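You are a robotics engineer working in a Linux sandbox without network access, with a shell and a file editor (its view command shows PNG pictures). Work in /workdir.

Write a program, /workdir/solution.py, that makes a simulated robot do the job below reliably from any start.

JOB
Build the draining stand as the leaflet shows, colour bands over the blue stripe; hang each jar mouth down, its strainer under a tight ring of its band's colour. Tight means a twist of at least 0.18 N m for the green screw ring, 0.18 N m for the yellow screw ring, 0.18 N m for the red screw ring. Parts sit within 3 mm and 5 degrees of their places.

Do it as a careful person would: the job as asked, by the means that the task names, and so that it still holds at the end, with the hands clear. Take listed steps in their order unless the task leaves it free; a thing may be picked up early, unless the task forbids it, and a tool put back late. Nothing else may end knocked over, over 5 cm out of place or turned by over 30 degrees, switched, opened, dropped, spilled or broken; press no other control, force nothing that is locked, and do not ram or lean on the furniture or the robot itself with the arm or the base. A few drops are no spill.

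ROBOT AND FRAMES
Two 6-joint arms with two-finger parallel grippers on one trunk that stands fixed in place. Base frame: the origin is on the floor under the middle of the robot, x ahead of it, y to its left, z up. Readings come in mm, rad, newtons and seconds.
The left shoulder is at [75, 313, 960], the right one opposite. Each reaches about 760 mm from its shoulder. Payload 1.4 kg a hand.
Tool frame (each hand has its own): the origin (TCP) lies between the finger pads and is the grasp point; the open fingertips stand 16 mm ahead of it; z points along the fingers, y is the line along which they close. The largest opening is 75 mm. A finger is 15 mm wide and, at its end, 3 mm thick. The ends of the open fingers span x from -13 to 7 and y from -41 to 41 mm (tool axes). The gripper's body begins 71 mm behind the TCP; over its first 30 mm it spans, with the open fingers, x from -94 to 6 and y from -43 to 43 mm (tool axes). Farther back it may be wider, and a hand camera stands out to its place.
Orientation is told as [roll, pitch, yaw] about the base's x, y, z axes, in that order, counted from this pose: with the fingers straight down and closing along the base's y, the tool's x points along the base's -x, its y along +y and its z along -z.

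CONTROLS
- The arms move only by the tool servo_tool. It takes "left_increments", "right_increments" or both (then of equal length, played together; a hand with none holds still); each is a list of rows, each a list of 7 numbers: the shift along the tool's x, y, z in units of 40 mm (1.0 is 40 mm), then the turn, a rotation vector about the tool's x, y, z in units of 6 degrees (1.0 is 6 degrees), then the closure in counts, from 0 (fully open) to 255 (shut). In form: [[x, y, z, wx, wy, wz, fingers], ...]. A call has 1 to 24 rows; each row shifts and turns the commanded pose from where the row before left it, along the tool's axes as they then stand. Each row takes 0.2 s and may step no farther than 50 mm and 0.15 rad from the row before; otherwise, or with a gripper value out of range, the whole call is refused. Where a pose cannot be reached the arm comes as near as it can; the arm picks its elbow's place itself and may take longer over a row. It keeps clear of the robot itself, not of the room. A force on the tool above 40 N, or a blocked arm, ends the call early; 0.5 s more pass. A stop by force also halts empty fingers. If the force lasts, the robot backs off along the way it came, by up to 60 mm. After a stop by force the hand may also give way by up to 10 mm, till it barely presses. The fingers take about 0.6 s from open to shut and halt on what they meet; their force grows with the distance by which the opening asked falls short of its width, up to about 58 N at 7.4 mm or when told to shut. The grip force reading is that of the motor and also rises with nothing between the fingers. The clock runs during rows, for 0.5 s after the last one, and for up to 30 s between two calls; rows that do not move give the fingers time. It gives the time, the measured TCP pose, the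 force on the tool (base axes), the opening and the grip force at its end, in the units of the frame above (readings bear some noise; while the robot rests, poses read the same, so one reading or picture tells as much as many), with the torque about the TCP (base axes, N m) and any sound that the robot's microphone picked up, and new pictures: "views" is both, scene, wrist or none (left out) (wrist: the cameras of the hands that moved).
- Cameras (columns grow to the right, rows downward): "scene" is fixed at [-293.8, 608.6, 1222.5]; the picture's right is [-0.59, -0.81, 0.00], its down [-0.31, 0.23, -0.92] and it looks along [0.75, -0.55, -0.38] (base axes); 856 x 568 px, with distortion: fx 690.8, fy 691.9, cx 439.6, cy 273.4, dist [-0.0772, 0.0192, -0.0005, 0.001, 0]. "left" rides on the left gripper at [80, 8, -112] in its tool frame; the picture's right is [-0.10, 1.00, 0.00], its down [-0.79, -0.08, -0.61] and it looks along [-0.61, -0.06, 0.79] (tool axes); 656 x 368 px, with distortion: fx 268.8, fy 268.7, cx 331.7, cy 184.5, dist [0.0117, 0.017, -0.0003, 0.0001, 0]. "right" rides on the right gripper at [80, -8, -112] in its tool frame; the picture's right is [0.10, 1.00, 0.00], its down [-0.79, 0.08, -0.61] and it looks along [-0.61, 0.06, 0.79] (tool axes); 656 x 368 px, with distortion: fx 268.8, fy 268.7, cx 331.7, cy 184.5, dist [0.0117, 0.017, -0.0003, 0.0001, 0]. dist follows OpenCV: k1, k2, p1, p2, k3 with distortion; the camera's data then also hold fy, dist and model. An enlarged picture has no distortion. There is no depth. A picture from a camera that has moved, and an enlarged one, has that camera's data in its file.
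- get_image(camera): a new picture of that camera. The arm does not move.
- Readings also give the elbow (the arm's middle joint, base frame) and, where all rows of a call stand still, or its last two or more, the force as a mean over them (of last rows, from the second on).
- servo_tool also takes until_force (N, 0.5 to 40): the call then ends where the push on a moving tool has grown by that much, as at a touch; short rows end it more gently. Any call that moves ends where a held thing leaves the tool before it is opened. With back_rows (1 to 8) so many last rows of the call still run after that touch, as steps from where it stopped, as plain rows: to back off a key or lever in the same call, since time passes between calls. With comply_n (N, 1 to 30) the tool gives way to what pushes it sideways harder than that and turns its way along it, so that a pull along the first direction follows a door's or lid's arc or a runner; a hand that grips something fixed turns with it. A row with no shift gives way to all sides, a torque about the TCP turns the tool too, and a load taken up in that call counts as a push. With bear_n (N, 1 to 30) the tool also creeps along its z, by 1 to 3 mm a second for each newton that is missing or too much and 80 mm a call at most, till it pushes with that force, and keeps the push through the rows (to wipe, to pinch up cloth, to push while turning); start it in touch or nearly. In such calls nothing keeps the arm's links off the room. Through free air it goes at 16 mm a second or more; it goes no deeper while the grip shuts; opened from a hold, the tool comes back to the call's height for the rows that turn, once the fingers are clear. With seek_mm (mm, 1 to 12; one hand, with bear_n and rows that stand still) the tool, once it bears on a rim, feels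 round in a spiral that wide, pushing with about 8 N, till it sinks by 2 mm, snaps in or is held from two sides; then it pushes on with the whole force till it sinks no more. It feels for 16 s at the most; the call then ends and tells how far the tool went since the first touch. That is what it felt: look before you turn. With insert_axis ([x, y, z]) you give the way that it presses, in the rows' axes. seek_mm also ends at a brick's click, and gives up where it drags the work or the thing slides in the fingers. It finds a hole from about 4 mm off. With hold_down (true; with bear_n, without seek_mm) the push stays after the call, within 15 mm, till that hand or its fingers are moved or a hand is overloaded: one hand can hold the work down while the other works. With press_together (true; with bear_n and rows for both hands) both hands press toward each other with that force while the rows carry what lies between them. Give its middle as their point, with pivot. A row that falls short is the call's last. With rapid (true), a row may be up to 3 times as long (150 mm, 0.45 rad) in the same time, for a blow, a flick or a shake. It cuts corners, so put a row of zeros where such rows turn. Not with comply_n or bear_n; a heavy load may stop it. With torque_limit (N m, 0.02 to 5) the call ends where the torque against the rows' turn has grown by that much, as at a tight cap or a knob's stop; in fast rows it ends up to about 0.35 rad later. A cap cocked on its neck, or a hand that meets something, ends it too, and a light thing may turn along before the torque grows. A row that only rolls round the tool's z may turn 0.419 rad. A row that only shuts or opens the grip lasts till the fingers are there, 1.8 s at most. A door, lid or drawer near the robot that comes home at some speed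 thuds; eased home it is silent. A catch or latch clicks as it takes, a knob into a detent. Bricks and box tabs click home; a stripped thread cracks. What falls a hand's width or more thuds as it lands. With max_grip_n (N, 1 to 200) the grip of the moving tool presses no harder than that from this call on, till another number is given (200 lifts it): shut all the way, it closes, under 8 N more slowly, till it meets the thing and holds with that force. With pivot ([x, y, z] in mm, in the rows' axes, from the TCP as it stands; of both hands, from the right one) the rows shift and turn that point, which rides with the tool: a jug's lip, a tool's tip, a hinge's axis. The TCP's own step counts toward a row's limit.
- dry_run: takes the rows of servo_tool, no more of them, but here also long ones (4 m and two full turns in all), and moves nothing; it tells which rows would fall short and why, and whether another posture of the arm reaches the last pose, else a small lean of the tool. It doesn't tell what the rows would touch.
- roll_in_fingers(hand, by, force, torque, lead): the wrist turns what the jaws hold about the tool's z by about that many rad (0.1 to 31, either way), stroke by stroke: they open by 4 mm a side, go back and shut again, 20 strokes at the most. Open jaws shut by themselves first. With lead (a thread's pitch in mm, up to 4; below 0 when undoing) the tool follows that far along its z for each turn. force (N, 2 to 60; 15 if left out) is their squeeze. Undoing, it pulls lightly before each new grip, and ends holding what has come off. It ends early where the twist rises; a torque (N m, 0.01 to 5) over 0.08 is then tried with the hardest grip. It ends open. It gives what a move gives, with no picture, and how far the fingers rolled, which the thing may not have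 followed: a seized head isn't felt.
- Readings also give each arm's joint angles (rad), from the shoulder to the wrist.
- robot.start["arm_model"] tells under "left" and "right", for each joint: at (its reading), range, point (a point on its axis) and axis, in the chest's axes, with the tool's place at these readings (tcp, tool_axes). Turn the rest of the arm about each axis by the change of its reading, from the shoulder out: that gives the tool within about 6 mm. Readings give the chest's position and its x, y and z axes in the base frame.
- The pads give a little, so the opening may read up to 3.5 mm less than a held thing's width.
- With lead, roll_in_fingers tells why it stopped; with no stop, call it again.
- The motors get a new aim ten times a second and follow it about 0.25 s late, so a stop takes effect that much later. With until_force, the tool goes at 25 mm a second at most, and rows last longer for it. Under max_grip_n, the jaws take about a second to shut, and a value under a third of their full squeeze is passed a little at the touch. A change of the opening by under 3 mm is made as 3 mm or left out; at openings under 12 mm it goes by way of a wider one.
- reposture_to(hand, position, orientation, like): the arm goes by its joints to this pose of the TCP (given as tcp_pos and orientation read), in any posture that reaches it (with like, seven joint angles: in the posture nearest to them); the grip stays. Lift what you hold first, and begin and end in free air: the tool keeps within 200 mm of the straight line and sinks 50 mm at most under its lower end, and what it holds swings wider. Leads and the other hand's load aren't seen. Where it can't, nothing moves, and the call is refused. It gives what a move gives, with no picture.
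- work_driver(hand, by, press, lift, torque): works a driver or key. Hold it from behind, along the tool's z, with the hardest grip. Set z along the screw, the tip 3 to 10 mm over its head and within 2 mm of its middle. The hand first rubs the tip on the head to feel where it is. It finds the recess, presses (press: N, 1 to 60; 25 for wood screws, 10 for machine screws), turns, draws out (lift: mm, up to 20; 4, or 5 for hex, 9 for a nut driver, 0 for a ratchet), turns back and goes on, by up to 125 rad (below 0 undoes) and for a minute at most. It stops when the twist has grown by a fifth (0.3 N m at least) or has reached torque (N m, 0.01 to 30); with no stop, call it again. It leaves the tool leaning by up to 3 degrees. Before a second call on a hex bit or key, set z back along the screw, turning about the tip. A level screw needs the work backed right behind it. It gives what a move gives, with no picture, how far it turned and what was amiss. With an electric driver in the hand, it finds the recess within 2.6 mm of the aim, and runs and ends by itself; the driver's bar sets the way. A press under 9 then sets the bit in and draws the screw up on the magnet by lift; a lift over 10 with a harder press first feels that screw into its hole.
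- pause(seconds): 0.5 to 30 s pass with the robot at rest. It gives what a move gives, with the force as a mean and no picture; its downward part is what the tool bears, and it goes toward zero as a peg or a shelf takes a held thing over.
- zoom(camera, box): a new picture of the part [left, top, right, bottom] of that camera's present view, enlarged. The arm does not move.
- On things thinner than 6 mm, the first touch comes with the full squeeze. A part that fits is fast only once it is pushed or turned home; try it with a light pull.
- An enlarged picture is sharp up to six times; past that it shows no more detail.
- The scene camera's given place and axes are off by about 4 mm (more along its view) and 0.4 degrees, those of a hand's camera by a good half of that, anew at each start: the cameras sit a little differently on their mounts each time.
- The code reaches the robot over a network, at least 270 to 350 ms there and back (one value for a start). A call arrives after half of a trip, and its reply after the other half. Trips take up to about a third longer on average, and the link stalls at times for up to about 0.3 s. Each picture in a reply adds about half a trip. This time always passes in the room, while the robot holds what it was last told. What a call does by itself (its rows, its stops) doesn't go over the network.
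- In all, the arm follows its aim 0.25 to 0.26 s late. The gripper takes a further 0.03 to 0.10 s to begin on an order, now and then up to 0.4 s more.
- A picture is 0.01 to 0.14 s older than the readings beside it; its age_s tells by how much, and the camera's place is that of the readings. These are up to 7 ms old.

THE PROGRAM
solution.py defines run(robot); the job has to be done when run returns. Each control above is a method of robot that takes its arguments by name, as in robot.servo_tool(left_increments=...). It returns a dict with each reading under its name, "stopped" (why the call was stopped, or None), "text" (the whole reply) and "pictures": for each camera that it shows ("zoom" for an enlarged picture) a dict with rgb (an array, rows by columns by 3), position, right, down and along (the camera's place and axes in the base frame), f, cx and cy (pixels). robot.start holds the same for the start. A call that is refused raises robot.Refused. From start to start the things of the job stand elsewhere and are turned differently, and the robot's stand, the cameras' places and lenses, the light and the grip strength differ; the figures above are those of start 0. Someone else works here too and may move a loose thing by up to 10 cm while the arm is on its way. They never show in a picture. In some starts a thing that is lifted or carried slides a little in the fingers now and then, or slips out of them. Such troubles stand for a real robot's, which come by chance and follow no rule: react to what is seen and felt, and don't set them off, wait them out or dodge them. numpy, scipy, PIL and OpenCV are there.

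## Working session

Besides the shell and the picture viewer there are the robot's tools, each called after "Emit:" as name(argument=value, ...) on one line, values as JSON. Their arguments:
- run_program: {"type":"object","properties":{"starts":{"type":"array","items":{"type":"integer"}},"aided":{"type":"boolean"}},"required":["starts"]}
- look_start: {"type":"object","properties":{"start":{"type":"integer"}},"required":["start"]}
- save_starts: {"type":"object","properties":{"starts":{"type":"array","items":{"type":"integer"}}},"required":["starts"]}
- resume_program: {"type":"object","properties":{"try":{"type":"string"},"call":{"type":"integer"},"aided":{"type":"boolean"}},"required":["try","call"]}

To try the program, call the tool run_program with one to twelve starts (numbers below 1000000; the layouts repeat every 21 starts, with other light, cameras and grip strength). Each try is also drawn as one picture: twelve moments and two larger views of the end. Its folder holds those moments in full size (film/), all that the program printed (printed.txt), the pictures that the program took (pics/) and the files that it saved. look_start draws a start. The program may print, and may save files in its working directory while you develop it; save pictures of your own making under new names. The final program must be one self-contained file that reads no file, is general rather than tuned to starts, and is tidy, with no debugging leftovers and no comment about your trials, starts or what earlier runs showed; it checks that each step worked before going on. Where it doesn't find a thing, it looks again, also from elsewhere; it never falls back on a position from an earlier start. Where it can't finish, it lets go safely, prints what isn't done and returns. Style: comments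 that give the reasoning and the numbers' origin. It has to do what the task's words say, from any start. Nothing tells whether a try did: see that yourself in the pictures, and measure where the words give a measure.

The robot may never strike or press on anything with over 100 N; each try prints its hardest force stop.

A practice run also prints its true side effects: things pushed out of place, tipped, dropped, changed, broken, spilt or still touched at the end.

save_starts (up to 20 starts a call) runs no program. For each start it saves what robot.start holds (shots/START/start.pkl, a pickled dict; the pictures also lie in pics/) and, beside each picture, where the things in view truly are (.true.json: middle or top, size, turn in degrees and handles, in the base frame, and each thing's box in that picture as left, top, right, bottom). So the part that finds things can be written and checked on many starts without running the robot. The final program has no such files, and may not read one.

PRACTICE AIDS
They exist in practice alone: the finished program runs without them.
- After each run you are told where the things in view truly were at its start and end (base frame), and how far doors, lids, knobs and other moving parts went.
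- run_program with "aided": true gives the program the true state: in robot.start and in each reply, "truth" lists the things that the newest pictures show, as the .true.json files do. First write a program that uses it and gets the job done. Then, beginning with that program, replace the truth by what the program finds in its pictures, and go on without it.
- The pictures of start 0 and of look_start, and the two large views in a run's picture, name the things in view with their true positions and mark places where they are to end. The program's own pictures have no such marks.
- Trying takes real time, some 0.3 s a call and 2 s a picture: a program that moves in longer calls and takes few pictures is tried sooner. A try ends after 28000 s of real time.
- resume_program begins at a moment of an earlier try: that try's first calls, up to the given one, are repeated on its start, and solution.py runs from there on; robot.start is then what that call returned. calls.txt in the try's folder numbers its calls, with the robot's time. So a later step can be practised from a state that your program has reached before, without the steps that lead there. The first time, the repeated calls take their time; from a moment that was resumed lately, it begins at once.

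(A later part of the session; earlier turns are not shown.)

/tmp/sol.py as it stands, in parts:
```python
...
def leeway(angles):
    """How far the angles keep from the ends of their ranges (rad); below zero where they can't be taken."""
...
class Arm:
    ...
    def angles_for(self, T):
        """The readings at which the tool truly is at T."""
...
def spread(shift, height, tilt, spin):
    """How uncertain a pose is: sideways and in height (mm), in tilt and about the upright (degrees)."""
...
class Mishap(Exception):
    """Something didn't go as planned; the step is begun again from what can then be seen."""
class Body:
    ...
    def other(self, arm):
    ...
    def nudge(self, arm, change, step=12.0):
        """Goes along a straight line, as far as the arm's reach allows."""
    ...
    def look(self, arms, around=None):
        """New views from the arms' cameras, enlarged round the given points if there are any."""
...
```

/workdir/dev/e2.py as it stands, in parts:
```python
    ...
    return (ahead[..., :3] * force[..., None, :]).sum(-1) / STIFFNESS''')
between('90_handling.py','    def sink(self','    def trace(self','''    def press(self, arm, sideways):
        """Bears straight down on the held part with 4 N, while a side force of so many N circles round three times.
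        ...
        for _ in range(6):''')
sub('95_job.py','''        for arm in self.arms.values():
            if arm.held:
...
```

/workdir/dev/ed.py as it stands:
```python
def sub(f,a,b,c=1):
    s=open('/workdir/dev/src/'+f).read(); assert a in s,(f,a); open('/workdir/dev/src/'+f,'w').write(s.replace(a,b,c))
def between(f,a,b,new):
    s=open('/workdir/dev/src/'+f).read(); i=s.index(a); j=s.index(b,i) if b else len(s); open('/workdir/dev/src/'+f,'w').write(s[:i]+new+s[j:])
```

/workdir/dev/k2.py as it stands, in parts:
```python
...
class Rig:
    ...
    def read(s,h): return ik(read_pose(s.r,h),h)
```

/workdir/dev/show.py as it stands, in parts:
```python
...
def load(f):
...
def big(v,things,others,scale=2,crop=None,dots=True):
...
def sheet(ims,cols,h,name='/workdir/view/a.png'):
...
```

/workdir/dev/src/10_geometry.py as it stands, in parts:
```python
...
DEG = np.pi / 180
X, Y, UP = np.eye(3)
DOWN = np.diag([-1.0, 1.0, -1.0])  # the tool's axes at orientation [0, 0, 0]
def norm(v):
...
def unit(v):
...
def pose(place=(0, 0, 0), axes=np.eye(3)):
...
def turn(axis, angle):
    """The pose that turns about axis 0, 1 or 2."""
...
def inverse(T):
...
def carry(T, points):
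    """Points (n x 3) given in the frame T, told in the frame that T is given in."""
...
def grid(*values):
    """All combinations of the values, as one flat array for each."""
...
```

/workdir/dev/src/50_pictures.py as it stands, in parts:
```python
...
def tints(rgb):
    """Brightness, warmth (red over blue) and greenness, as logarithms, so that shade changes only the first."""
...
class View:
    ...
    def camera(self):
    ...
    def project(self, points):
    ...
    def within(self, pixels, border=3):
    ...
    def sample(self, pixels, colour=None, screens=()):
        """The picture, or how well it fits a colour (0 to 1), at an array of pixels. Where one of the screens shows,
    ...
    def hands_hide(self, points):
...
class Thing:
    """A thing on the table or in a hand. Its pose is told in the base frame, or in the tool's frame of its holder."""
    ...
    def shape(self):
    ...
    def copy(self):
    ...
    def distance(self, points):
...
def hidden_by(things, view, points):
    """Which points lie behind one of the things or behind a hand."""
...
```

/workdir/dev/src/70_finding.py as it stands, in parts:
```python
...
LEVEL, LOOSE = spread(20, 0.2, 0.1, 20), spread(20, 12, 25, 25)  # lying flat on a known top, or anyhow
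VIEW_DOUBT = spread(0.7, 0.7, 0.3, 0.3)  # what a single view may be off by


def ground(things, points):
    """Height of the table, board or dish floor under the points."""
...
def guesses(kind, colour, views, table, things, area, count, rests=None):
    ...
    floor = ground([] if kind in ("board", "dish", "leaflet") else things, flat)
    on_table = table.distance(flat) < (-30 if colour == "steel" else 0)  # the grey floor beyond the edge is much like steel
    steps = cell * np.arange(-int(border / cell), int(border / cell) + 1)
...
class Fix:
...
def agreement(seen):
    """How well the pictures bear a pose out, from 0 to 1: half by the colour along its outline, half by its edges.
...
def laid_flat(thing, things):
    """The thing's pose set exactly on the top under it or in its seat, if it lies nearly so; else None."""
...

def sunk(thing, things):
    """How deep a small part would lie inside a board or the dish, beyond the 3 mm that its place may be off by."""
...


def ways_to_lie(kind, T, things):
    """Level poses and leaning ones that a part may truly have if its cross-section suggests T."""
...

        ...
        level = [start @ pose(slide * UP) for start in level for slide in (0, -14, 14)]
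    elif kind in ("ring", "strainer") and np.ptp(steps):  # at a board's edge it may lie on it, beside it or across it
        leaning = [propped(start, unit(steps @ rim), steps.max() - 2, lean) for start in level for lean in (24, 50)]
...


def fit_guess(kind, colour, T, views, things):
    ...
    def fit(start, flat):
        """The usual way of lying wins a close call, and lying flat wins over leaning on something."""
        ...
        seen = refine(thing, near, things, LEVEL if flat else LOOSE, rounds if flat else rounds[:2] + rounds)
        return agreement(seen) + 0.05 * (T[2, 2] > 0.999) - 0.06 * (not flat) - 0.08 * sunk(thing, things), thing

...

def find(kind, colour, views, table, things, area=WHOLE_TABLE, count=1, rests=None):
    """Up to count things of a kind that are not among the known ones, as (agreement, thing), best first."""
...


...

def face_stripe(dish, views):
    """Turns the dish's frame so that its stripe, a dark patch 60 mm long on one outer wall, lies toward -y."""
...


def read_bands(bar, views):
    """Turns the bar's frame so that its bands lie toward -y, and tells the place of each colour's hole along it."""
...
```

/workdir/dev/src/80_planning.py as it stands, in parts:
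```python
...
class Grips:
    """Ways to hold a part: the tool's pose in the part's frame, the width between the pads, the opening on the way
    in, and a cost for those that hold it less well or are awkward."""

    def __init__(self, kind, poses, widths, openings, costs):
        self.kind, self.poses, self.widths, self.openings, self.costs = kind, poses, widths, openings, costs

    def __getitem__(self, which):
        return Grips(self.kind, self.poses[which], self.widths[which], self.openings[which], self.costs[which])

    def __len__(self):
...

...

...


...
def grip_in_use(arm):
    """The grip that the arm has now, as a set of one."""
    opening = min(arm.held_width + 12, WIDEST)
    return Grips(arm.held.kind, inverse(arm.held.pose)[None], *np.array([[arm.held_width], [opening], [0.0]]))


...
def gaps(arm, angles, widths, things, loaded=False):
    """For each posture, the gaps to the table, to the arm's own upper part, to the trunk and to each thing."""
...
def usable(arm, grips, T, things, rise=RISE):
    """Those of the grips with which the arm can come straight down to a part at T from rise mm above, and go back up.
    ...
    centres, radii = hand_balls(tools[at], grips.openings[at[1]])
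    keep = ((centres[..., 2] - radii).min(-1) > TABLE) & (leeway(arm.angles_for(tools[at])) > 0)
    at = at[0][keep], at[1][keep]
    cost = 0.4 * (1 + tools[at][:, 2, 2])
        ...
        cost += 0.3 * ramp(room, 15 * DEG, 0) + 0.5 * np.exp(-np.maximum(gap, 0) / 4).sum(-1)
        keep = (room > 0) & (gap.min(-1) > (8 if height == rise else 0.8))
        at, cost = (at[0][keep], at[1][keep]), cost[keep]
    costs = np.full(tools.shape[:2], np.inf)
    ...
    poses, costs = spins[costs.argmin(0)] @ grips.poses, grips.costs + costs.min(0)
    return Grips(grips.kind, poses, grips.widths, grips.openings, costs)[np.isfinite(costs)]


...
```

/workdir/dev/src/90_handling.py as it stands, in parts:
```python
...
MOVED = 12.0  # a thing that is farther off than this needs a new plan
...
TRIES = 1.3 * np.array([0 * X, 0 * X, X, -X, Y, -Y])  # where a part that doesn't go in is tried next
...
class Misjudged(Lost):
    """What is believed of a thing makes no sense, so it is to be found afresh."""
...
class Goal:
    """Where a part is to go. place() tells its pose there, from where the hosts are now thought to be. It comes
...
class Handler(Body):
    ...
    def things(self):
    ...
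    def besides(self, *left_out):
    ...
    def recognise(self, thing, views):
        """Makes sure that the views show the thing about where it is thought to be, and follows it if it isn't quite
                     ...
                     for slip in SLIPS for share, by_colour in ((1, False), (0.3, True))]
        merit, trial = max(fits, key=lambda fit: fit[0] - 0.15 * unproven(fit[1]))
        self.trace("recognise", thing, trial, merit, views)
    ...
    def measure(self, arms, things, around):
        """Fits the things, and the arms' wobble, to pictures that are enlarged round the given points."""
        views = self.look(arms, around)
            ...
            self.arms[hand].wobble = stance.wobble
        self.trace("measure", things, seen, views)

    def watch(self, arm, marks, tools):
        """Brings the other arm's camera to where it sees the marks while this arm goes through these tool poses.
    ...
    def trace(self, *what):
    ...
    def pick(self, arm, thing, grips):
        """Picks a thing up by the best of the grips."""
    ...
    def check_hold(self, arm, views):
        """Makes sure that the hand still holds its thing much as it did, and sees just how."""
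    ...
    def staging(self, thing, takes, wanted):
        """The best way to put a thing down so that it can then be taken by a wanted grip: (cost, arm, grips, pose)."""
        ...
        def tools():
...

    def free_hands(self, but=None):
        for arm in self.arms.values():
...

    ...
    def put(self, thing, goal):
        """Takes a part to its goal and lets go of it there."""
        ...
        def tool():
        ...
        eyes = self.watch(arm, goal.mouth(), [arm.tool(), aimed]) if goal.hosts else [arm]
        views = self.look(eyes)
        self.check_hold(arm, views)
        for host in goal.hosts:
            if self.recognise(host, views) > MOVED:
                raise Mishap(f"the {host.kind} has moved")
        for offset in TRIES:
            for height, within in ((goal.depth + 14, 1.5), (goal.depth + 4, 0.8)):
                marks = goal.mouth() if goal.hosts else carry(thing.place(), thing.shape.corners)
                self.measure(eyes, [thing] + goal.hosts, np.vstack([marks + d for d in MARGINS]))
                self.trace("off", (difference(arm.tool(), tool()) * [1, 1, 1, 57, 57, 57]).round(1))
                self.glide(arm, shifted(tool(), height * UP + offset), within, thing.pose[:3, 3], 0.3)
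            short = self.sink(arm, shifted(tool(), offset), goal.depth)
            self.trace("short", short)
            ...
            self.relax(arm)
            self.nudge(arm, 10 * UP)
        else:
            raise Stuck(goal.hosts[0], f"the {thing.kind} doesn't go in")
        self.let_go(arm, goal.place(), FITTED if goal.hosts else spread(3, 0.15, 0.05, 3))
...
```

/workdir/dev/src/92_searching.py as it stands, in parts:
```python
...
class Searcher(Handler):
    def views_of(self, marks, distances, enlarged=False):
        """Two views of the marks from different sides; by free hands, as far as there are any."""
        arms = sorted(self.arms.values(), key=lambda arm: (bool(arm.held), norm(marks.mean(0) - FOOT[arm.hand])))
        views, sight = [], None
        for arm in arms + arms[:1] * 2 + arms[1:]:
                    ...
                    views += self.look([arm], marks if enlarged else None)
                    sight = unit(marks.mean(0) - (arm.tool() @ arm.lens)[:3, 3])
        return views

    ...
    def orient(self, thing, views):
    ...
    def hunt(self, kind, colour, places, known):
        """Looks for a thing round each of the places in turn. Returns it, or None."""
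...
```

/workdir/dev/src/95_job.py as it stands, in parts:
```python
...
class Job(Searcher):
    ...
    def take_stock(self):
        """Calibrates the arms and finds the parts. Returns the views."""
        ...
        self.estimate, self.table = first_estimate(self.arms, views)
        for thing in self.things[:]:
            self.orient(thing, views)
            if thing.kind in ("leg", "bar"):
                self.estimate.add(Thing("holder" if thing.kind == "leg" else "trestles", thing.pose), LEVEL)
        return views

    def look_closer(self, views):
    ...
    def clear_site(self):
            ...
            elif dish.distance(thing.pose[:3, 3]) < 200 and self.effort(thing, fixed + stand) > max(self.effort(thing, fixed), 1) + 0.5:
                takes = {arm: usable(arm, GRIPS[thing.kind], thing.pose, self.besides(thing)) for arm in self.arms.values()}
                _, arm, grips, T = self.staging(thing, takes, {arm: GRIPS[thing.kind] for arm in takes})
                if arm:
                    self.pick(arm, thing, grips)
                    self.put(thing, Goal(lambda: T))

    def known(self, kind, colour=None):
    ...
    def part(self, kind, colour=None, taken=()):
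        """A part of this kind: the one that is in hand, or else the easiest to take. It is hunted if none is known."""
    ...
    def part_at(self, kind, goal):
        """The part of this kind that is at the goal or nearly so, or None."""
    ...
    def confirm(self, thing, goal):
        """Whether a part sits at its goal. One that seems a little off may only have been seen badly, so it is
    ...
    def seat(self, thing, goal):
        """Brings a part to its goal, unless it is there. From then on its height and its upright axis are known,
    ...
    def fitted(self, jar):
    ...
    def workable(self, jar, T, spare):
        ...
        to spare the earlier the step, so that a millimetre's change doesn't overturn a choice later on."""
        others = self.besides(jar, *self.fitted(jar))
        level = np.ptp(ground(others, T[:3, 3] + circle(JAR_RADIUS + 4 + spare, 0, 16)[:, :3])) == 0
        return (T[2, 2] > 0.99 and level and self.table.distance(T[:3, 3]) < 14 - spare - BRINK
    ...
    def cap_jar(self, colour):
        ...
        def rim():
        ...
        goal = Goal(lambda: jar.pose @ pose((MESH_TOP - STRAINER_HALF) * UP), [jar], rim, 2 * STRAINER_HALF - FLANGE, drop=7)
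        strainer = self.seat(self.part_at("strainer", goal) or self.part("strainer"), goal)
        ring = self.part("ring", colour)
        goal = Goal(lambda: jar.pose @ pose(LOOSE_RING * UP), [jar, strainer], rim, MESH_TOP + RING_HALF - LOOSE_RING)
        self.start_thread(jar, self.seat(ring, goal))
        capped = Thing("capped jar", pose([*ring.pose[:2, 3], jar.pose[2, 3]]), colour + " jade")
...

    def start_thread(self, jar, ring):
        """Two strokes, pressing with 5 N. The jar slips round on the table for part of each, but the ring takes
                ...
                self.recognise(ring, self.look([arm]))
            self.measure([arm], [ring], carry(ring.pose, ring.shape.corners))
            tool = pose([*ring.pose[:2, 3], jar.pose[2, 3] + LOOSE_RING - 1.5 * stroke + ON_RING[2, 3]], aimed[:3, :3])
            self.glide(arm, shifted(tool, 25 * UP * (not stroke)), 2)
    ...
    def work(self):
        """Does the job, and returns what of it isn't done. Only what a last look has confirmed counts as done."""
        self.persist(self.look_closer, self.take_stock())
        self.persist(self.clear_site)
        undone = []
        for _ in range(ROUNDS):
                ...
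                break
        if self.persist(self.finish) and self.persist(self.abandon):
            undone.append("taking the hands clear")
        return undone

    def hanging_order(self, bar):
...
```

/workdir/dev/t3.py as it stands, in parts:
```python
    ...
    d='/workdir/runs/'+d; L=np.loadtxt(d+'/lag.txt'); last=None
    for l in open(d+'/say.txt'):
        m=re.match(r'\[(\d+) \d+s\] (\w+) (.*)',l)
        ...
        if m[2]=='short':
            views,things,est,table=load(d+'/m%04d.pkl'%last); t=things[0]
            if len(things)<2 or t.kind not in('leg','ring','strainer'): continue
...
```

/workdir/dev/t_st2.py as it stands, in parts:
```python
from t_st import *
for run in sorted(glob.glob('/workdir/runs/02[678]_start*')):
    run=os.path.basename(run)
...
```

```bash
cd /workdir/dev; cat > e1.py <<'E'
from ed import *
# slack for the grip in use
sub('80_planning.py','''    in, and a cost for those that hold it less well or are awkward."""

    def __init__(self, kind, poses, widths, openings, costs):
        self.kind, self.poses, self.widths, self.openings, self.costs = kind, poses, widths, openings, costs

    def __getitem__(self, which):
        return Grips(self.kind, self.poses[which], self.widths[which], self.openings[which], self.costs[which])
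''','''    in, and a cost for those that hold it less well or are awkward. They may use up slack degrees of the joints'
    margins, and half as many mm of the gaps."""

    def __init__(self, kind, poses, widths, openings, costs, slack=0.0):
        self.kind, self.poses, self.widths, self.openings, self.costs = kind, poses, widths, openings, costs
        self.slack = slack

    def __getitem__(self, which):
        return Grips(self.kind, self.poses[which], self.widths[which], self.openings[which], self.costs[which], self.slack)
''')
sub('80_planning.py','''    """The grip that the arm has now, as a set of one."""
    opening = min(arm.held_width + 12, WIDEST)
    return Grips(arm.held.kind, inverse(arm.held.pose)[None], *np.array([[arm.held_width], [opening], [0.0]]))
''','''    """The grip that the arm has now, as a set of one. It is always a little off the one that was planned, which is
    no reason to give the plan up."""
    opening = min(arm.held_width + 12, WIDEST)
    return Grips(arm.held.kind, inverse(arm.held.pose)[None], *np.array([[arm.held_width], [opening], [0.0]]), slack=4)
''')
sub('80_planning.py','''    keep = ((centres[..., 2] - radii).min(-1) > TABLE) & (leeway(arm.angles_for(tools[at])) > 0)
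''','''    least_gap, least_room = 0.8 - grips.slack / 2, -grips.slack * DEG
    keep = ((centres[..., 2] - radii).min(-1) - TABLE > least_gap) & (leeway(arm.angles_for(tools[at])) > least_room)
''')
sub('80_planning.py','''        keep = (room > 0) & (gap.min(-1) > (8 if height == rise else 0.8))
''','''        keep = (room > least_room) & (gap.min(-1) > least_gap + 7 * (height == rise))
''')
sub('80_planning.py','''    return Grips(grips.kind, poses, grips.widths, grips.openings, costs)[np.isfinite(costs)]
''','''    return Grips(grips.kind, poses, grips.widths, grips.openings, costs, grips.slack)[np.isfinite(costs)]
''')
sub('95_job.py','''        others = self.besides(jar, *self.fitted(jar))
        level''','''        others = [thing for thing in self.besides(jar, *self.fitted(jar)) if not thing.holder]
        level''')

# floating, and flat ways at the place of a leaning fit
between('70_finding.py','def sunk(','def ways_to_lie','''def implausible(thing, things):
    """What counts against a small part's pose: each mm that it would lie inside a board or the dish, or float over
    all that could bear it, beyond the 3 mm that its place may be off by."""
    corners = carry(thing.place(), thing.shape.corners)
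    apart = [(other.kind, other.distance(corners).min()) for other in things if not other.holder]
    sunk = max([-gap for kind, gap in apart if kind in ("board", "dish")] + [3]) - 3
    afloat = max(min([gap for _, gap in apart] + [corners[:, 2].min() - TABLE]), 3) - 3
    return (0.08 * sunk + min(0.02 * afloat, 0.15)) * thing.shape.round


''')
between('70_finding.py','        return agreement(seen) + 0.05 * (T[2, 2]','def find(','''        return agreement(seen) + 0.05 * (start[2, 2] > 0.5) - 0.06 * (not flat) - implausible(thing, things), thing

    level, leaning = ways_to_lie(kind, T, things)
    fits = [fit(start, True) for start in level]
    leaning += [thing.pose for merit, thing in fits if thing.shape.round and merit > 0.12]
    tilted = [fit(start, False) for start in leaning]
    merit, thing = max(fits + tilted, key=lambda fit: fit[0])
    if kind in FLIPS and merit > 0.25 and laid_flat(thing, things) is None:  # a poor guess may only have led to its place
        place = pose([*thing.pose[:2, 3], ground(things, thing.pose[:3, 3])])
        fits += [fit(place @ rest.pose, True) for rest in thing.shape.rests[:2]]
    return fits + tilted


''')
sub('70_finding.py','''    elif kind in ("ring", "strainer") and np.ptp(steps):''','''    elif kind in FLIPS and np.ptp(steps):''')
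sub('70_finding.py','''VIEW_DOUBT = spread(0.7, 0.7, 0.3, 0.3)  # what a single view may be off by
''','''VIEW_DOUBT = spread(0.7, 0.7, 0.3, 0.3)  # what a single view may be off by
# The flat parts have nearly the same outline when they are turned over about their widest rim.
FLIPS = {"ring": pose(0 * UP, DOWN), "strainer": pose((2 * STRAINER_HALF - FLANGE) * UP, DOWN)}
''')
sub('90_handling.py','''        merit, trial = max(fits, key=lambda fit: fit[0] - 0.15''','''        if thing.kind in FLIPS and (best < 0.75 or not thing.holder and not level):
            fits += [fit(thing.pose @ FLIPS[thing.kind], wide, share, -0.03) for share in (0.5, 1)]
        merit, trial = max(fits, key=lambda fit: fit[0] - 0.15''')

# stripe
between('70_finding.py','def face_stripe','def read_bands','''def long_wall(dish, side):
    """Points on one of the dish's long outer walls: three where its 60 mm stripe would be, and four beside that."""
    return carry(dish.pose, np.array([(x, side * 54.0, 7) for x in (-20, 0, 20, -60, -45, 45, 60)]))


def stripe_evidence(dish, views):
    """Above zero if the stripe is on the dish's -y side, below if it is on the other. In the wall's shade it looks
    nearly black. A view that shows it counts up to 0.6, and one that shows a plain wall up to 0.2."""
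    evidence = 0
    for side, view in itertools.product((-1, 1), views):
        wall = long_wall(dish, side)
        pixels, toward = view.project(wall), unit(view.camera[:3, 3] - wall[1])
        if side * dish.pose[:3, 1] @ toward > 0.3 and view.within(pixels).all() and not view.hands_hide(wall).any():
            brightness = tints(view.sample(pixels[None]))[0, :, 0]
            evidence -= side * np.clip(np.median(brightness[3:]) - np.median(brightness[:3]) - 0.3, -0.2, 0.6)
    return evidence


''')
E
python e1.py; cat src/10_geometry.py | sed -n 1,40p; grep -n "orient\|face_stripe\|sunk" src/*.py *.py | grep -v "^t_\|^e[0-9]"; cat mock.py
```

```text
import contextlib
import itertools

import cv2
import numpy as np
from scipy.sparse.csgraph import dijkstra
from scipy.spatial import ConvexHull
from scipy.spatial.transform import Rotation

cv2.setNumThreads(1)

# ----------------------------------------------------------------------------------------------------------------
# Geometry. Lengths are mm and angles rad. A pose is a 4 x 4 matrix; most helpers take stacks of them as well.
# ----------------------------------------------------------------------------------------------------------------

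DEG = np.pi / 180
X, Y, UP = np.eye(3)
DOWN = np.diag([-1.0, 1.0, -1.0])  # the tool's axes at orientation [0, 0, 0]


def norm(v):
    return np.sqrt((np.asarray(v, float) ** 2).sum(-1))


def unit(v):
    return v / (norm(v)[..., None] + 1e-12)


def cross(a, b):
    a, b = np.asarray(a), np.asarray(b)
    return a[..., [1, 2, 0]] * b[..., [2, 0, 1]] - a[..., [2, 0, 1]] * b[..., [1, 2, 0]]


def pose(place=(0, 0, 0), axes=np.eye(3)):
    place = np.asarray(place, float)
    T = np.zeros(np.broadcast_shapes(place.shape[:-1], axes.shape[:-2]) + (4, 4))
    T[..., :3, :3], T[..., :3, 3], T[..., 3, 3] = axes, place, 1
    return T


src/10_geometry.py:18:DOWN = np.diag([-1.0, 1.0, -1.0])  # the tool's axes at orientation [0, 0, 0]
src/20_kinematics.py:56:    return pose(reply[hand + "_tcp_pos"], Rotation.from_euler("xyz", reply[hand + "_orientation"]).as_matrix() @ DOWN)
src/70_finding.py:178:    sunk = max([-gap for kind, gap in apart if kind in ("board", "dish")] + [3]) - 3
src/70_finding.py:180:    return (0.08 * sunk + min(0.02 * afloat, 0.15)) * thing.shape.round
src/92_searching.py:40:                    return self.orient(fits[0][1], views + close)
src/92_searching.py:43:    def orient(self, thing, views):
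src/92_searching.py:45:            face_stripe(thing, views)
src/95_job.py:53:            self.orient(thing, views)
kin.py:15:def read_pose(r,h): return frame(Ro.from_euler('xyz',r[h+'_orientation']).as_matrix()@DOWN,r[h+'_tcp_pos'])
"""plans the whole job with perfect arms and eyes"""
from off import *
import lib,traceback
class Rb:
    class Refused(Exception): pass
    start={}
    def pause(s,**k): return {}
class Mock(Job):
    def __init__(s,n):
        s.robot=Rb(); s.random=np.random.default_rng(0); s.tight=set(); s.screwer=None; s.log=[]; s.n=n; s.rows=0; s.low=99
        s.estimate,s.table,tr=pickle.load(open(f'est/{n}.pkl','rb')); s.arms=s.estimate.arms; s.holes=dict(zip(BANDS,HOLES))
        for t in s.things[:]:
            t.base=None
            if t.kind=='strainer' and versus(t,tr)[0]>100:
                s.estimate.remove(t)
                m=max((x for x in tr if x['kind']=='strainer'),key=lambda x:min(norm(q.pose[:3,3]-x['centre']) for q in s.estimate.all('strainer')))
                s.estimate.add(Thing('strainer',pose(m['centre']),'steel'),LEVEL)
            if t.kind in('leg','bar'): s.estimate.add(Thing('holder' if t.kind=='leg' else 'trestles',t.pose),LEVEL)
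            if t.kind=='dish' and t.pose[0,1]<0: t.pose=t.pose@turn(2,np.pi)
            if t.kind=='bar' and t.pose[0,0]<0: t.pose=t.pose@turn(2,np.pi)
        for a in s.arms.values(): a.aim=a.angles.copy(); a.wobble=np.zeros(6); a.shyness=0.0
    def note(s,r): pass
    def take_stock(s): return []
    def look_closer(s,v): pass
    def play(s,aims,**o):
        for a,p in aims.items():
            p=np.array(p)
            if np.isnan(p).any(): raise Mishap('nan')
            if leeway(p).min()<-4*DEG: s.log.append('LIMIT%.0f'%(leeway(p).min()/DEG))
            a.aim=p[-1].copy(); a.angles=a.aim.copy()
        s.rows+=len(p)
    def fingers(s,a,w):
        a.closure=float(np.clip(round(255*(1-w/75)),0,255)); a.width=w if w else getattr(s,'nextw',46)
    def close_on(s,a,t,w): s.nextw=w; Job.close_on(s,a,t,w); s.nextw=46
    def look(s,arms,around=None): return [0]
    def recognise(s,t,v): return 0
    def measure(s,*a): pass
    def sink(s,a,T,g): s.glide(a,T); return 0
    def twist(s): s.k=getattr(s,'k',0)+1; return np.array([.5,.5])*(s.k%60>50)
    def put(s,t,g):
        Job.put(s,t,g)
        if not g.hosts: s.log.append('@%.0f,%.0f/%.0f'%(*t.pose[:2,3],-s.table.distance(t.pose[:3,3])))
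    def hunt(s,*a): return None
    def draw_in(s,t): s.log.append('DRAW'); Job.draw_in(s,t)
    def watch(s,a,m,t):
        r=Job.watch(s,a,m,t)
        if len(r)<2: s.log.append('BLIND')
        return r
    def trace(s,what,*a):
        if what=='pick': s.log.append('%s:%s%.0f/%.1f'%(a[0][0].upper(),a[1][:3],a[4],a[3]))
        if what=='handover': s.log.append('H%.1f'%a[1])
        if what=='ways': s.log.append('(%.1f %.1f)'%a)
        if what=='placed' and s.things: pass
        if what=='tight': s.log.append('|')
def pr(*a): W.log.append('<<%s>>'%a[0])
lib.print=pr
if __name__=='__main__':
  for n in map(int,sys.argv[1:]):
    t0=time.time(); W=Mock(n)
    try: u=W.work()
    except Exception: u=traceback.format_exc()
    o=[]
    for x in W.log:
        if x[0] not in '<(' or x not in o[-4:]: o.append(x)
    print(n,'%.0fs'%(time.time()-t0),W.rows,' '.join(o)[:900],u,flush=True)
```

```bash
cd /workdir/dev; cat > e2.py <<'E'
from ed import *
between('70_finding.py','def stripe_evidence','def read_bands','''def stripe_evidence(dish, views, things):
    """How sure the stripe is to be on the dish's -y wall, and on its +y wall. In the wall's shade it looks nearly
    black. A view that shows it adds up to 0.6, and one that shows a plain wall takes off up to 0.2."""
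    evidence = np.zeros(2)
    for side, view in itertools.product((-1, 1), views):
        wall = long_wall(dish, side)
        pixels, toward = view.project(wall), unit(view.camera[:3, 3] - wall[1])
        if side * dish.pose[:3, 1] @ toward > 0.3 and view.within(pixels).all() and not hidden_by(things, view, wall).any():
            brightness = tints(view.sample(pixels[None]))[0, :, 0]
            evidence[int(side > 0)] += np.clip(np.median(brightness[3:]) - np.median(brightness[:3]) - 0.3, -0.2, 0.6)
    return evidence


''')
between('92_searching.py','    def orient(','    def hunt(','''    def orient(self, thing, views):
        """Turns a bar's frame so that its bands lie toward -y, and a dish's so that its stripe does. A wall that is
        near the robot shows only to a camera that is brought in front of it."""
        if thing.kind == "bar":
            self.holes = read_bands(thing, views)
        elif thing.kind == "dish":
            others = [other for other in self.things if other.kind != "dish"]
            evidence, near = stripe_evidence(thing, views, others), -np.sign(thing.pose[:3, 1] @ thing.pose[:3, 3])
            for side in (near, -near, near):
                if evidence.max() < 0.7:
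                    close = self.views_of(long_wall(thing, side), (170, 330), True, thing.pose[:3, 0])
                    evidence += stripe_evidence(thing, close, others)
                    self.trace("stripe", evidence)
            if np.ptp(evidence) < 0.3:
                raise Mishap("the dish's stripe can't be seen")
            thing.pose = thing.pose @ turn(2, np.pi * evidence.argmax())
        return thing

''')
sub('92_searching.py','''    def views_of(self, marks, distances, enlarged=False):
        """Two views of the marks from different sides; by free hands, as far as there are any."""''','''    def views_of(self, marks, distances, enlarged=False, across=None):
        """Two views of the marks, by free hands as far as there are any. Both look across the given direction, or else
        the second looks across the first."""''')
sub('92_searching.py','views, sight = [], None','views, sight = [], across')
sub('92_searching.py','''                    sight = unit(marks.mean(0) - (arm.tool() @ arm.lens)[:3, 3])
''','''                    if across is None:
                        sight = unit(marks.mean(0) - (arm.tool() @ arm.lens)[:3, 3])
''')
sub('95_job.py','''        for thing in self.things[:]:
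            self.orient(thing, views)
            if thing.kind in ("leg", "bar"):
                self.estimate.add(Thing("holder" if thing.kind == "leg" else "trestles", thing.pose), LEVEL)
        return views
''','''        for thing in self.known("leg") + self.known("bar"):
            self.estimate.add(Thing("holder" if thing.kind == "leg" else "trestles", thing.pose), LEVEL)
        return views

    def read_marks(self, views):
        for thing in self.known("bar") + self.known("dish"):
            self.orient(thing, views)
''')
sub('95_job.py','''        self.persist(self.look_closer, self.take_stock())
        self.persist(self.clear_site)
''','''        views = self.take_stock()
        unread = self.persist(self.read_marks, views)
        self.persist(self.look_closer, views)
        self.persist(self.clear_site)
''')
sub('95_job.py','''        if self.persist(self.finish) and self.persist(self.abandon):
            undone.append("taking the hands clear")
        return undone
''','''        unclear = self.persist(self.finish) and self.persist(self.abandon)
        return undone + ["making sure of the stripe's side"] * bool(unread) + ["taking the hands clear"] * bool(unclear)
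''')
sub('95_job.py','''                takes = {arm: usable(arm, GRIPS[thing.kind], thing.pose, self.besides(thing)) for arm in self.arms.values()}
                _, arm, grips, T = self.staging(thing, takes, {arm: GRIPS[thing.kind] for arm in takes})
                if arm:
                    self.pick(arm, thing, grips)
                    self.put(thing, Goal(lambda: T))
''','''                self.set_aside(thing)
''')
sub('90_handling.py','''    def free_hands(self''','''    def set_aside(self, thing):
        """Moves a thing to a free place where it is easy to take again, if there is a way to."""
        takes = {arm: usable(arm, GRIPS[thing.kind], thing.pose, self.besides(thing)) for arm in self.arms.values()}
        _, arm, grips, T = self.staging(thing, takes, {arm: GRIPS[thing.kind] for arm in takes})
        if arm:
            self.pick(arm, thing, grips)
            self.put(thing, Goal(lambda: T))

    def free_hands(self''')
sub('90_handling.py','''        views = self.look(eyes)
        self.check_hold(arm, views)
        for host in goal.hosts:
            if self.recognise(host, views) > MOVED:
                raise Mishap(f"the {host.kind} has moved")
        for offset in TRIES:
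''','''        for offset in TRIES:
            views = self.look(eyes)
            self.check_hold(arm, views)
            for host in goal.hosts:
                if self.recognise(host, views) > MOVED:
                    raise Mishap(f"the {host.kind} has moved")
''')
sub('90_handling.py','''            self.nudge(arm, 10 * UP)
        else:''','''            self.nudge(arm, 10 * UP)
            self.nudge(arm, (goal.rise - short - 10) * UP)  # from there it shows whether the try has upset anything
        else:''')
E
python e2.py; cat > t_m.py <<'E'
from t_j import *
def mesh(v,ring,others):
    g=np.arange(-11,11.1,0.25); P=np.c_[tuple(grid(g,g,(0,)))]; P=P[norm(P)<11]
    pts=carry(ring.pose,P)
    vis=~hidden_by([ring],v,pts)
    n=len(g); G=np.stack(np.broadcast_arrays(g[:,None],g,0.0),-1)
    px=v.project(carry(ring.pose,G.reshape(-1,3))).reshape(n,n,2)
    b=tints(v.sample(px))[...,0]
    hp=b-cv2.GaussianBlur(b,(0,0),3)
    m=(norm(G)<11)&~hidden_by([ring],v,carry(ring.pose,G.reshape(-1,3))).reshape(n,n)
    return np.median(np.abs(hp[m])),m.mean(),norm(px[0,0]-px[-1,-1])/31,np.exp(np.median(b[m]))
if __name__=='__main__':
  ims=[]
  for run in sorted(glob.glob('/workdir/runs/02[678]_start*')):
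    L=open(run+'/say.txt').read().split('\n'); o=[]
    for i,l in enumerate(L):
        if '>> start_thread' in l and i+2<len(L) and 'measure' in L[i+2]:
            n=int(L[i+2][1:].split()[0]); views,things,est,table=load(run+'/m%04d.pkl'%n)
            r=mesh(views[0],things[0],[]); o.append('%.3f(%.2f %.1f %.0f)'%r)
            if r[0]<0.03 or len(ims)<5: 
                im=big(views[0],things,[],1,10,False).copy(); cv2.putText(im,'%s %.3f'%(run[14:],r[0]),(3,24),0,.8,(255,0,255),2); ims.append(im)
    print(run[14:],*o,flush=True)
  sheet(ims[:15],5,240)
E
python t_m.py
```

```text
026_start0 0.287(0.77 5.8 97) 0.277(0.77 5.8 118) 0.286(0.77 5.8 108)
026_start1 0.324(0.77 5.8 107) 0.310(0.77 5.8 127) 0.309(0.77 5.8 124)
026_start10 0.236(0.77 5.8 156) 0.242(0.77 5.8 151) 0.238(0.77 5.9 156)
026_start12 0.230(0.77 5.9 80) 0.238(0.77 5.9 74)
026_start14 0.205(0.77 5.9 72) 0.209(0.77 5.9 61) 0.212(0.77 5.9 71)
026_start16 0.251(0.77 5.7 168) 0.262(0.77 5.9 153) 0.258(0.77 5.9 145)
026_start2 0.381(0.77 5.8 77) 0.373(0.77 5.8 75) 0.340(0.77 5.8 121)
026_start3 0.295(0.77 5.9 132) 0.303(0.77 5.9 125) 0.307(0.77 5.9 110)
026_start4 0.230(0.77 5.9 78)
026_start5 0.349(0.77 5.9 102) 0.332(0.77 5.9 131) 0.345(0.77 5.9 106)
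026_start6 0.292(0.77 5.9 97) 0.296(0.77 5.9 96) 0.296(0.77 5.9 90)
026_start8 0.406(0.77 5.9 80) 0.407(0.77 5.8 73) 0.402(0.77 5.9 93)
027_start12 0.233(0.77 5.9 79) 0.235(0.77 5.9 78) 0.240(0.77 5.9 65)
027_start28 0.341(0.77 5.9 91) 0.340(0.77 5.8 93)
027_start30 0.185(0.77 5.8 103) 0.182(0.77 5.9 127) 0.188(0.77 5.9 110)
027_start32 0.292(0.77 5.9 76) 0.287(0.77 5.9 77) 0.290(0.77 5.9 79)
027_start34 0.286(0.77 5.9 143)
027_start36 0.463(0.77 5.7 91) 0.466(0.77 5.9 86) 0.464(0.77 5.9 77)
027_start38 0.330(0.77 5.9 124) 0.323(0.77 5.9 130) 0.329(0.77 5.9 122)
027_start39 0.303(0.77 5.7 141) 0.299(0.77 5.8 154) 0.318(0.77 5.9 116)
027_start4 0.230(0.77 5.9 80) 0.235(0.77 6.0 94) 0.226(0.77 5.9 95)
027_start40 0.431(0.77 5.9 110) 0.431(0.77 5.9 110) 0.434(0.77 5.9 104)
027_start41 0.278(0.77 5.8 118) 0.274(0.77 5.8 121) 0.280(0.77 5.8 106)
027_start8
028_start12 0.236(0.77 5.9 73) 0.234(0.77 5.9 78) 0.006(0.77 5.9 90)
028_start28 0.336(0.77 5.8 97) 0.340(0.77 5.8 91) 0.337(0.77 5.9 88)
028_start34 0.296(0.77 5.9 115) 0.299(0.77 5.9 128) 0.298(0.77 5.9 122)
028_start42 0.376(0.77 5.8 98) 0.368(0.77 5.8 117) 0.390(0.77 5.8 72)
028_start44 0.227(0.77 5.8 91) 0.211(0.77 5.8 152) 0.224(0.77 5.9 118)
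028_start45 0.349(0.77 5.9 135) 0.366(0.77 5.9 93) 0.372(0.77 5.9 87)
028_start47 0.366(0.77 5.9 102) 0.343(0.77 5.8 141) 0.348(0.77 5.8 127)
028_start48 0.265(0.77 5.9 95) 0.269(0.77 5.9 91) 0.260(0.77 5.9 96)
028_start52 0.261(0.77 5.8 157) 0.260(0.77 5.9 175) 0.264(0.77 5.9 171)
028_start56 0.355(0.77 5.9 81) 0.352(0.77 5.8 82) 0.366(0.77 5.9 68)
028_start58 0.294(0.77 5.8 132) 0.302(0.77 5.8 119) 0.296(0.77 5.8 126)
028_start8 0.379(0.77 5.9 113) 0.415(0.77 5.9 64) 0.399(0.77 5.9 95)
```

```bash
cd /workdir/dev; cat > e3.py <<'E'
from ed import *
sub('70_finding.py','''def read_bands(''','''def shows_mesh(ring, view):
    """Whether an enlarged view shows a strainer through the ring. Its 1 mm holes make the brightness swing by 20 % or
    more about the mean of the surroundings; the inside of a bare jar, by under 2 %."""
    steps = np.arange(-11, 11.1, 0.25)
    disc = np.stack(np.broadcast_arrays(steps[:, None], steps, 0.0), -1)
    points = carry(ring.pose, disc.reshape(-1, 3))
    inside = (norm(disc) < 11) & ~hidden_by([ring], view, points).reshape(disc.shape[:2])
    brightness = tints(view.sample(view.project(points).reshape(*disc.shape[:2], 2)))[..., 0]
    return np.median(np.abs(brightness - cv2.GaussianBlur(brightness, (0, 0), 3))[inside]) > 0.05


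def read_bands(''')
sub('90_handling.py','''        """Fits the things, and the arms' wobble, to pictures that are enlarged round the given points."""''',
'''        """Fits the things, and the arms' wobble, to views that are enlarged round the given points. Returns these."""''')
sub('90_handling.py','''        self.trace("measure", things, seen, views)
''','''        self.trace("measure", things, seen, views)
        return views
''')
sub('95_job.py','''        strainer = self.seat(self.part_at("strainer", goal) or self.part("strainer"), goal)
        ring = self.part("ring", colour)
''','''        strainer, ring = self.part_at("strainer", goal), self.part("ring", colour)
        if ring.base is jar and not (strainer and self.confirm(strainer, goal)):
            self.set_aside(ring)
        strainer = self.seat(strainer or self.part("strainer"), goal)
''')
sub('95_job.py','self.start_thread(jar, self.seat(ring, goal))','self.start_thread(jar, strainer, self.seat(ring, goal))')
sub('95_job.py','def start_thread(self, jar, ring):','def start_thread(self, jar, strainer, ring):')
sub('95_job.py','''            self.measure([arm], [ring], carry(ring.pose, ring.shape.corners))
''','''            views = self.measure([arm], [ring], carry(ring.pose, ring.shape.corners))
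            if not stroke and not shows_mesh(ring, views[0]):
                raise Misjudged(strainer, "there is no strainer under the ring")
''')
sub('70_finding.py','''(-30 if colour == "steel" else 0)''','''(-18 if colour == "steel" else 0)''')
E
python e3.py; python t_k.py; python t_r.py '028_start12/r*str' 2>&1 | tail -30
```

```text
[[   268.   -540. -10000.]
 [  1100.   -540. -10000.]
 [  1100.    828. -10000.]
 [   268.    828. -10000.]]
guess 0.33 [ 294. -183.  742.] -1.0 -26.0
    0.36 [ 287. -191.  741.] -1.0
    0.32 [ 283. -180.  751.] -1.0
    0.29 [ 282. -180.  755.] -0.99
    0.18 [ 286. -179.  758.] -0.71
    0.31 [ 289. -197.  733.] -0.99
    0.33 [ 282. -180.  755.] -1.0
guess 0.32 [ 297. -180.  742.] 1.0 -29.0
    0.47 [ 286. -179.  742.] 1.0
    0.22 [ 294. -179.  751.] 1.0
    0.43 [ 286. -179.  746.] 0.93
    0.34 [ 289. -181.  746.] 0.83
    0.57 [ 282. -179.  742.] 1.0
    0.55 [ 282. -178.  742.] 0.99
guess 0.19 [ 291. -165.  742.] -1.0 -23.0
    0.44 [ 283. -173.  741.] -1.0
    0.38 [ 283. -172.  740.] -0.99
guess 0.12 [ 294. -162.  742.] 1.0 -26.0
    0.39 [ 287. -176.  741.] 1.0
    0.13 [ 286. -170.  751.] 1.0
    0.60 [ 282. -179.  742.] 1.0
    0.45 [ 283. -173.  741.] -1.0
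    0.49 [ 284. -178.  744.] 0.96
    0.40 [ 284. -176.  742.] 0.89
    0.58 [ 282. -178.  741.] 0.99
    0.55 [ 282. -178.  743.] 0.98

guess 0.40 [ 297. -183.  742.] -1.0 -29.0
    0.46 [ 290. -187.  741.] -1.0
    0.48 [ 286. -180.  752.] -1.0
    0.69 [ 282. -178.  741.] 1.0
    0.45 [ 290. -187.  741.] -1.0
    0.43 [ 283. -178.  754.] -0.98
    0.31 [ 285. -180.  750.] -0.47
    0.44 [ 289. -186.  744.] -1.0
    0.46 [ 283. -177.  754.] -0.99
guess 0.39 [ 288. -180.  742.] 1.0 -20.0
    0.69 [ 282. -178.  741.] 1.0
    0.62 [ 284. -178.  743.] 1.0
guess 0.29 [ 294. -165.  742.] -1.0 -26.0
    0.45 [ 284. -169.  741.] -1.0
    0.29 [ 288. -174.  752.] -1.0
    0.68 [ 282. -178.  741.] 1.0
    0.45 [ 284. -169.  741.] -1.0
    0.43 [ 283. -177.  754.] -0.98
    0.46 [ 282. -175.  751.] -0.8
    0.44 [ 283. -171.  744.] -1.0
    0.46 [ 283. -177.  754.] -0.99
guess 0.23 [ 306. -177.  742.] 1.0 -38.0
    0.34 [ 298. -178.  742.] 1.0
    0.26 [ 299. -176.  752.] 1.0
    0.67 [ 282. -178.  742.] 1.0
    0.47 [ 284. -169.  741.] -1.0
    0.53 [ 287. -179.  745.] 0.95
    0.47 [ 291. -180.  747.] 0.77
    0.62 [ 284. -178.  743.] 1.0
    0.63 [ 284. -177.  745.] 1.0

    0.68 [ 282. -178.  741.] 1.0
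    0.61 [ 283. -178.  743.] 1.0
028_start12/r0791str.pkl  2 LOST 0.17 [ 1.  0.  0.  0. -0.  0.]
028_start12/r0825str.pkl held 1 62 0.72 [   2.    1.    7.  -89. -153.   -9.]
028_start12/r0859str.pkl held 2 62 0.69 [  3.  -1.   2.  90. 153.  10.]
028_start12/r0882str.pkl held 2 62 0.51 [  3.  -1.   2.  89. 152.  13.]
028_start12/r0909str.pkl held 2 62 0.56 [   3.   -1.    3.  -90. -153.  -13.]
028_start12/r0935str.pkl held 2 63 0.59 [  2.  -1.   3.  91. 155.  14.]
028_start12/r1020str.pkl held 2 62 0.57 [   3.   -1.    2.  -90. -153.  -15.]
028_start12/r1046str.pkl held 2 61 0.63 [   0.   -1.    5.  -88. -150.  -25.]
028_start12/r1072str.pkl held 2 62 0.62 [  -1.   -1.    6.  -89. -151.  -26.]
028_start12/r1097str.pkl held 2 63 0.60 [  -9.    0.   -7.  -85. -103.  118.]
27 11s
```

```bash
cd /workdir/dev; (python t_r.py '02[78]_start*/r*str' > /tmp/o1.txt 2>&1 &) ; python t_r.py '02[78]_start*/r*rin' > /tmp/o2.txt 2>&1; sleep 20; cat /tmp/o1.txt /tmp/o2.txt
```

```text
027_start12/r1024str.pkl  2 11 0.79 [ 2. 11. -1. -0.  1.  0.]
027_start34/r1046str.pkl  2 LOST 0.34 [ 3.  2.  1. -0.  0.  0.]
027_start34/r1055str.pkl  2 LOST 0.36 [-3.  8.  7.  9. 21.  0.]
027_start34/r1132str.pkl  2 LOST 0.29 [-1.  3. -2.  1.  0. -0.]
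027_start34/r1141str.pkl  2 LOST 0.38 [ 1.  2. -2. -0.  0. -0.]
027_start34/r1157str.pkl  2 LOST 0.36 [ 0. -1.  2.  1. -0. -0.]
027_start34/r1167str.pkl  2 LOST 0.35 [ 1. -2. -0.  0. -0. -0.]
027_start34/r1212str.pkl  2 59 0.49 [  5.   0.  -4. 170.   0.  -8.]
027_start34/r1238str.pkl  2 60 0.43 [ -4.  11.  -3. 171.   0.  -7.]
027_start34/r1247str.pkl  2 LOST 0.35 [ 0. -5. -1. 61. 12. -1.]
027_start34/r1271str.pkl  2 LOST 0.36 [-7.  5. 10.  0.  0.  1.]
027_start34/r1282str.pkl  2 LOST 0.34 [ 1. -1. -1. -0.  0.  0.]
027_start41/r0229str.pkl  1 LOST 0.13 [-11.  -2.   0.  -0.   0.   0.]
027_start41/r0239str.pkl  2 LOST 0.13 [-12.  -2.   0.   0.  -0.   0.]
027_start8/r0401str.pkl  2 LOST 0.35 [ 7.  9.  1.  0. -0.  1.]
027_start8/r0411str.pkl  2 LOST 0.32 [-1.  2.  0.  0.  0. -0.]
028_start12/r0791str.pkl  2 LOST 0.17 [ 1.  0.  0.  0. -0.  0.]
028_start12/r0825str.pkl held 1 62 0.72 [   2.    1.    7.  -89. -153.   -9.]
028_start12/r0859str.pkl held 2 62 0.69 [  3.  -1.   2.  90. 153.  10.]
028_start12/r0882str.pkl held 2 62 0.51 [  3.  -1.   2.  89. 152.  13.]
028_start12/r0909str.pkl held 2 62 0.56 [   3.   -1.    3.  -90. -153.  -13.]
028_start12/r0935str.pkl held 2 63 0.59 [  2.  -1.   3.  91. 155.  14.]
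028_start12/r1020str.pkl held 2 62 0.57 [   3.   -1.    2.  -90. -153.  -15.]
028_start12/r1046str.pkl held 2 61 0.63 [   0.   -1.    5.  -88. -150.  -25.]
028_start12/r1072str.pkl held 2 62 0.62 [  -1.   -1.    6.  -89. -151.  -26.]
028_start12/r1097str.pkl held 2 63 0.60 [  -9.    0.   -7.  -85. -103.  118.]
028_start44/r0691str.pkl  2 LOST 0.20 [ 0.  1. -0. -0.  0.  0.]
028_start52/r0249str.pkl  2 LOST 0.09 [-1. -0.  0. -0. -0.  0.]
028_start52/r0830str.pkl  1 LOST 0.22 [ 1.  6.  0. -0.  0.  0.]
028_start52/r0840str.pkl  2 LOST 0.21 [ 5. -3. -0. -0.  0. -0.]
028_start52/r0869str.pkl  1 11 0.94 [11. -2.  0.  0. -0.  0.]
028_start58/r0875str.pkl  2 LOST 0.30 [-1. -2. -4.  1. -0. -1.]
466 59s
027_start34/r1111rin.pkl  2 10 0.73 [  1.   3.   0.  19. -12.  -3.]
027_start38/r0304rin.pkl  2 13 0.84 [ 9. -9.  0. -0.  0.  1.]
027_start38/r0873rin.pkl  1 LOST 0.16 [ 1. -1.  0.  0. -0.  0.]
027_start38/r0883rin.pkl  2 LOST 0.14 [ 0. -1.  0. -0.  0. -0.]
027_start40/r0923rin.pkl  2 8 0.68 [ 3. -8.  0.  0. -0. -1.]
027_start40/r0933rin.pkl  2 10 0.97 [ 3. -7.  7. -1. -0. -0.]
027_start8/r0292rin.pkl  2 LOST 0.15 [-1.  1.  0.  0.  0.  0.]
028_start12/r0340rin.pkl  2 8 0.75 [ 6. -5. -0. -2. -1. -0.]
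028_start47/r0515rin.pkl  2 LOST 0.12 [ 6.  6. -0.  0.  0. -0.]
028_start48/r0915rin.pkl  2 LOST 0.20 [-1.  0.  0. -0.  0.  0.]
028_start52/r0644rin.pkl  2 9 0.77 [ 3. -9.  0. -1.  1.  1.]
028_start56/r0653rin.pkl  2 12 0.88 [ -2. -12.   0.  -0.  -0.  -1.]
028_start58/r0865rin.pkl  2 10 0.70 [ 9.  1. -4.  1.  2.  2.]
452 44s
```

```bash
cd /workdir/runs; grep -n -E '^\[(8[4-9][0-9]|9[0-4][0-9]) ' 028_start58/say.txt | cut -c1-250; grep -c XX 028_*/say.txt; grep -h -B3 -A8 'XX' 028_start47/say.txt | cut -c1-200
```

```text
253:[840 1429s] recognise ring held merit 0.81 [ 0.6  0.  -0.9 -0.   0.1  0.1]
254:[840 1429s] recognise jar [ 382. -224.  796.] merit 0.56 [ 0.2 -0.8 -0.  -0.  -0.  -0.1]
255:[840 1429s] recognise strainer [ 382. -224.  843.] merit 0.59 [-0.3 -0.5 -0.1  0.  -0.  -0. ]
256:[843 1432s] measure r:ring 14 100% (0.1 1.3 c0) r:jar 73 8% (0.8 -0.3 c6) r:stra 82 29% (0.1 -1.1 c0) l:ring 63 10% (0.1 1.6 c0) l:jar 174 10% (0.0 1.3 c11) l:stra 82 16% (0.1 -0.3 c1)  wob [-0.5 -0.1  0.2  0.1  0.1  0. ] [ 0.5  0.1 -0.1  0.2  0.
257:[843 1432s] off [ -2.6   0.4 -67.8   0.   -0.5  -0.6]
258:[847 1436s] measure r:ring 76 89% (0.0 -1.5 c1) r:jar 103 24% (0.4 2.9 c10) r:stra 59 31% (0.2 -1.5 c1) l:ring 70 4% (0.0 1.0 c0) l:jar 165 6% (0.2 -0.5 c6) l:stra 52 10% (0.3 1.0 c0)  wob [-0.5 -0.5 -0.1 -0.   0.   0. ] [ 0.5  0.6 -0.5  0.  -0.1
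259:[847 1436s] off [  0.7  -0.7 -22.4   0.    0.3  -0.4]
260:[858 1457s] short 0.40643699128906974
261:[865 1464s] recognise ring [ 382. -225.  849.] merit 0.91 [-9.5 -5.8  0.   0.   0.  -3.4]
262:[865 1464s] recognise jar [ 382. -225.  796.] merit 0.64 [-9.7 -7.9  0.   0.  -0.   0. ]
263:[865 1464s] recognise ring [ 363. -239.  849.] merit 0.70 [ 8.6  0.8 -4.3  1.2  1.7  2.5]
264:[868 1467s] measure r:ring 79 13% (0.4 -0.1 c22) r:jar 15 7% (1.3 4.1 c17) r:stra 21 24% (0.3 -8.0 c3) l:ring 93 39% (0.2 -4.5 c5) l:jar 166 38% (0.1 1.2 c4) l:stra 50 8% (0.9 -1.4 c2)  wob [-0.6 -0.3  0.2 -0.1  0.  -0. ] [ 0.5 -0.   0.   0.   0.
265:[868 1467s] placed [ 0.7  5.7  4.8 -0.5 -0.3  1.3]
266:[868 1467s] >> views_of  
267:[875 1478s] recognise jar [ 372. -233.  796.] merit 0.60 [ 0.8  2.4 -0.1  0.  -0.   0.1]
268:[875 1478s] recognise strainer [ 373. -227.  836.] merit 0.30 [-0.6 -1.8 -3.7  0.7 -0.2 -0.9]
269:[875 1478s] recognise ring [ 372. -236.  844.] merit 0.93 [ 0.8  6.   4.1 -0.4  0.5 -1.5]
270:[875 1478s] >> start_thread jar ring
271:[881 1495s] recognise ring [ 373. -230.  848.] merit 1.01 [-0.7 -0.9 -0.4 -0.2 -0.3  0.1]
272:[883 1497s] measure r:ring 91 95% (0.0 -0.1 c0)  wob [ 0.  0. -0.  0. -0.  0.]
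273:[892 1516s] recognise ring [ 368. -228.  847.] merit 1.01 [-2.6 -0.8 -0.2  0.  -0.2 -0.1]
274:[894 1518s] measure r:ring 86 92% (0.0 -0.2 c0)  wob [ 0.  0. -0.  0. -0. -0.]
275:[908 1541s] recognise capped jar held merit 0.64 [-0.2 -0.5 -2.1  0.2  0.5 -0.1]
276:[908 1541s] >> hand_over right capped jar 
277:[908 1541s] handover [ 26.72  23.92  88.03  13.63 -49.99 -78.31] 0.33420512991503293 [-0.08  0.86  0.5 ] [  0.24  -2.72 -29.27]
278:[914 1562s] recognise capped jar held merit 0.70 [ 0.7 -0.4 -1.1  0.5  0.1 -0.1]
279:[917 1565s] measure r:capp 206 69% (0.0 0.2 c0) l:capp 222 24% (0.0 0.7 c1)  wob [-0.1 -0.2  0.2 -0.  -0.  -0.1] [ 0.1  0.2 -0.2  0.   0.   0.1]
280:[922 1570s] measure r:capp 207 66% (0.0 0.2 c2) l:capp 223 22% (0.0 0.6 c3)  wob [ 0.3 -0.2 -0.1  0.1 -0.  -0. ] [-0.3  0.2  0.1 -0.1  0.   0. ]
281:[944 1598s] tight 139.99999999999997 [0.23 0.16]
282:[946 1600s] tight 144.99999999999997 [0.45 0.35]
283:[946 1600s] >> withdraw right
028_start12/say.txt:10
028_start28/say.txt:0
028_start34/say.txt:0
028_start42/say.txt:2
028_start44/say.txt:3
028_start45/say.txt:0
028_start47/say.txt:1
028_start48/say.txt:1
028_start52/say.txt:2
028_start56/say.txt:0
028_start58/say.txt:0
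028_start8/say.txt:1
[486 842s] pick left ring 46 0.9873545517015752 42.002782470028706
[492 860s] recognise ring [299. 391. 753.] merit 0.92 [ 0.5 -0.1  0.   0.   0.  -0. ]
[494 862s] measure l:ring 92 88% (0.0 -1.0 c2)  wob [-0.1 -0.  -0.1  0.1 -0.   0. ]
[503 876s] XX pick Lost("the ring isn't where it was")
[503 876s] >> recover the ring isn't where it was
[508 884s] >> views_of  
[515 899s] recognise ring [299. 391. 753.] merit 0.12 [ 5.7  6.1 -0.1  0.   0.  -0. ]
[515 899s] >> find_again ring
[515 899s] >> hunt ring yellow  
[515 899s] >> views_of  
[523 917s] >> views_of   
[530 934s] seek ring 0.85 [330. 439. 753.] [(0.65, array([329., 439., 753.]))]
```

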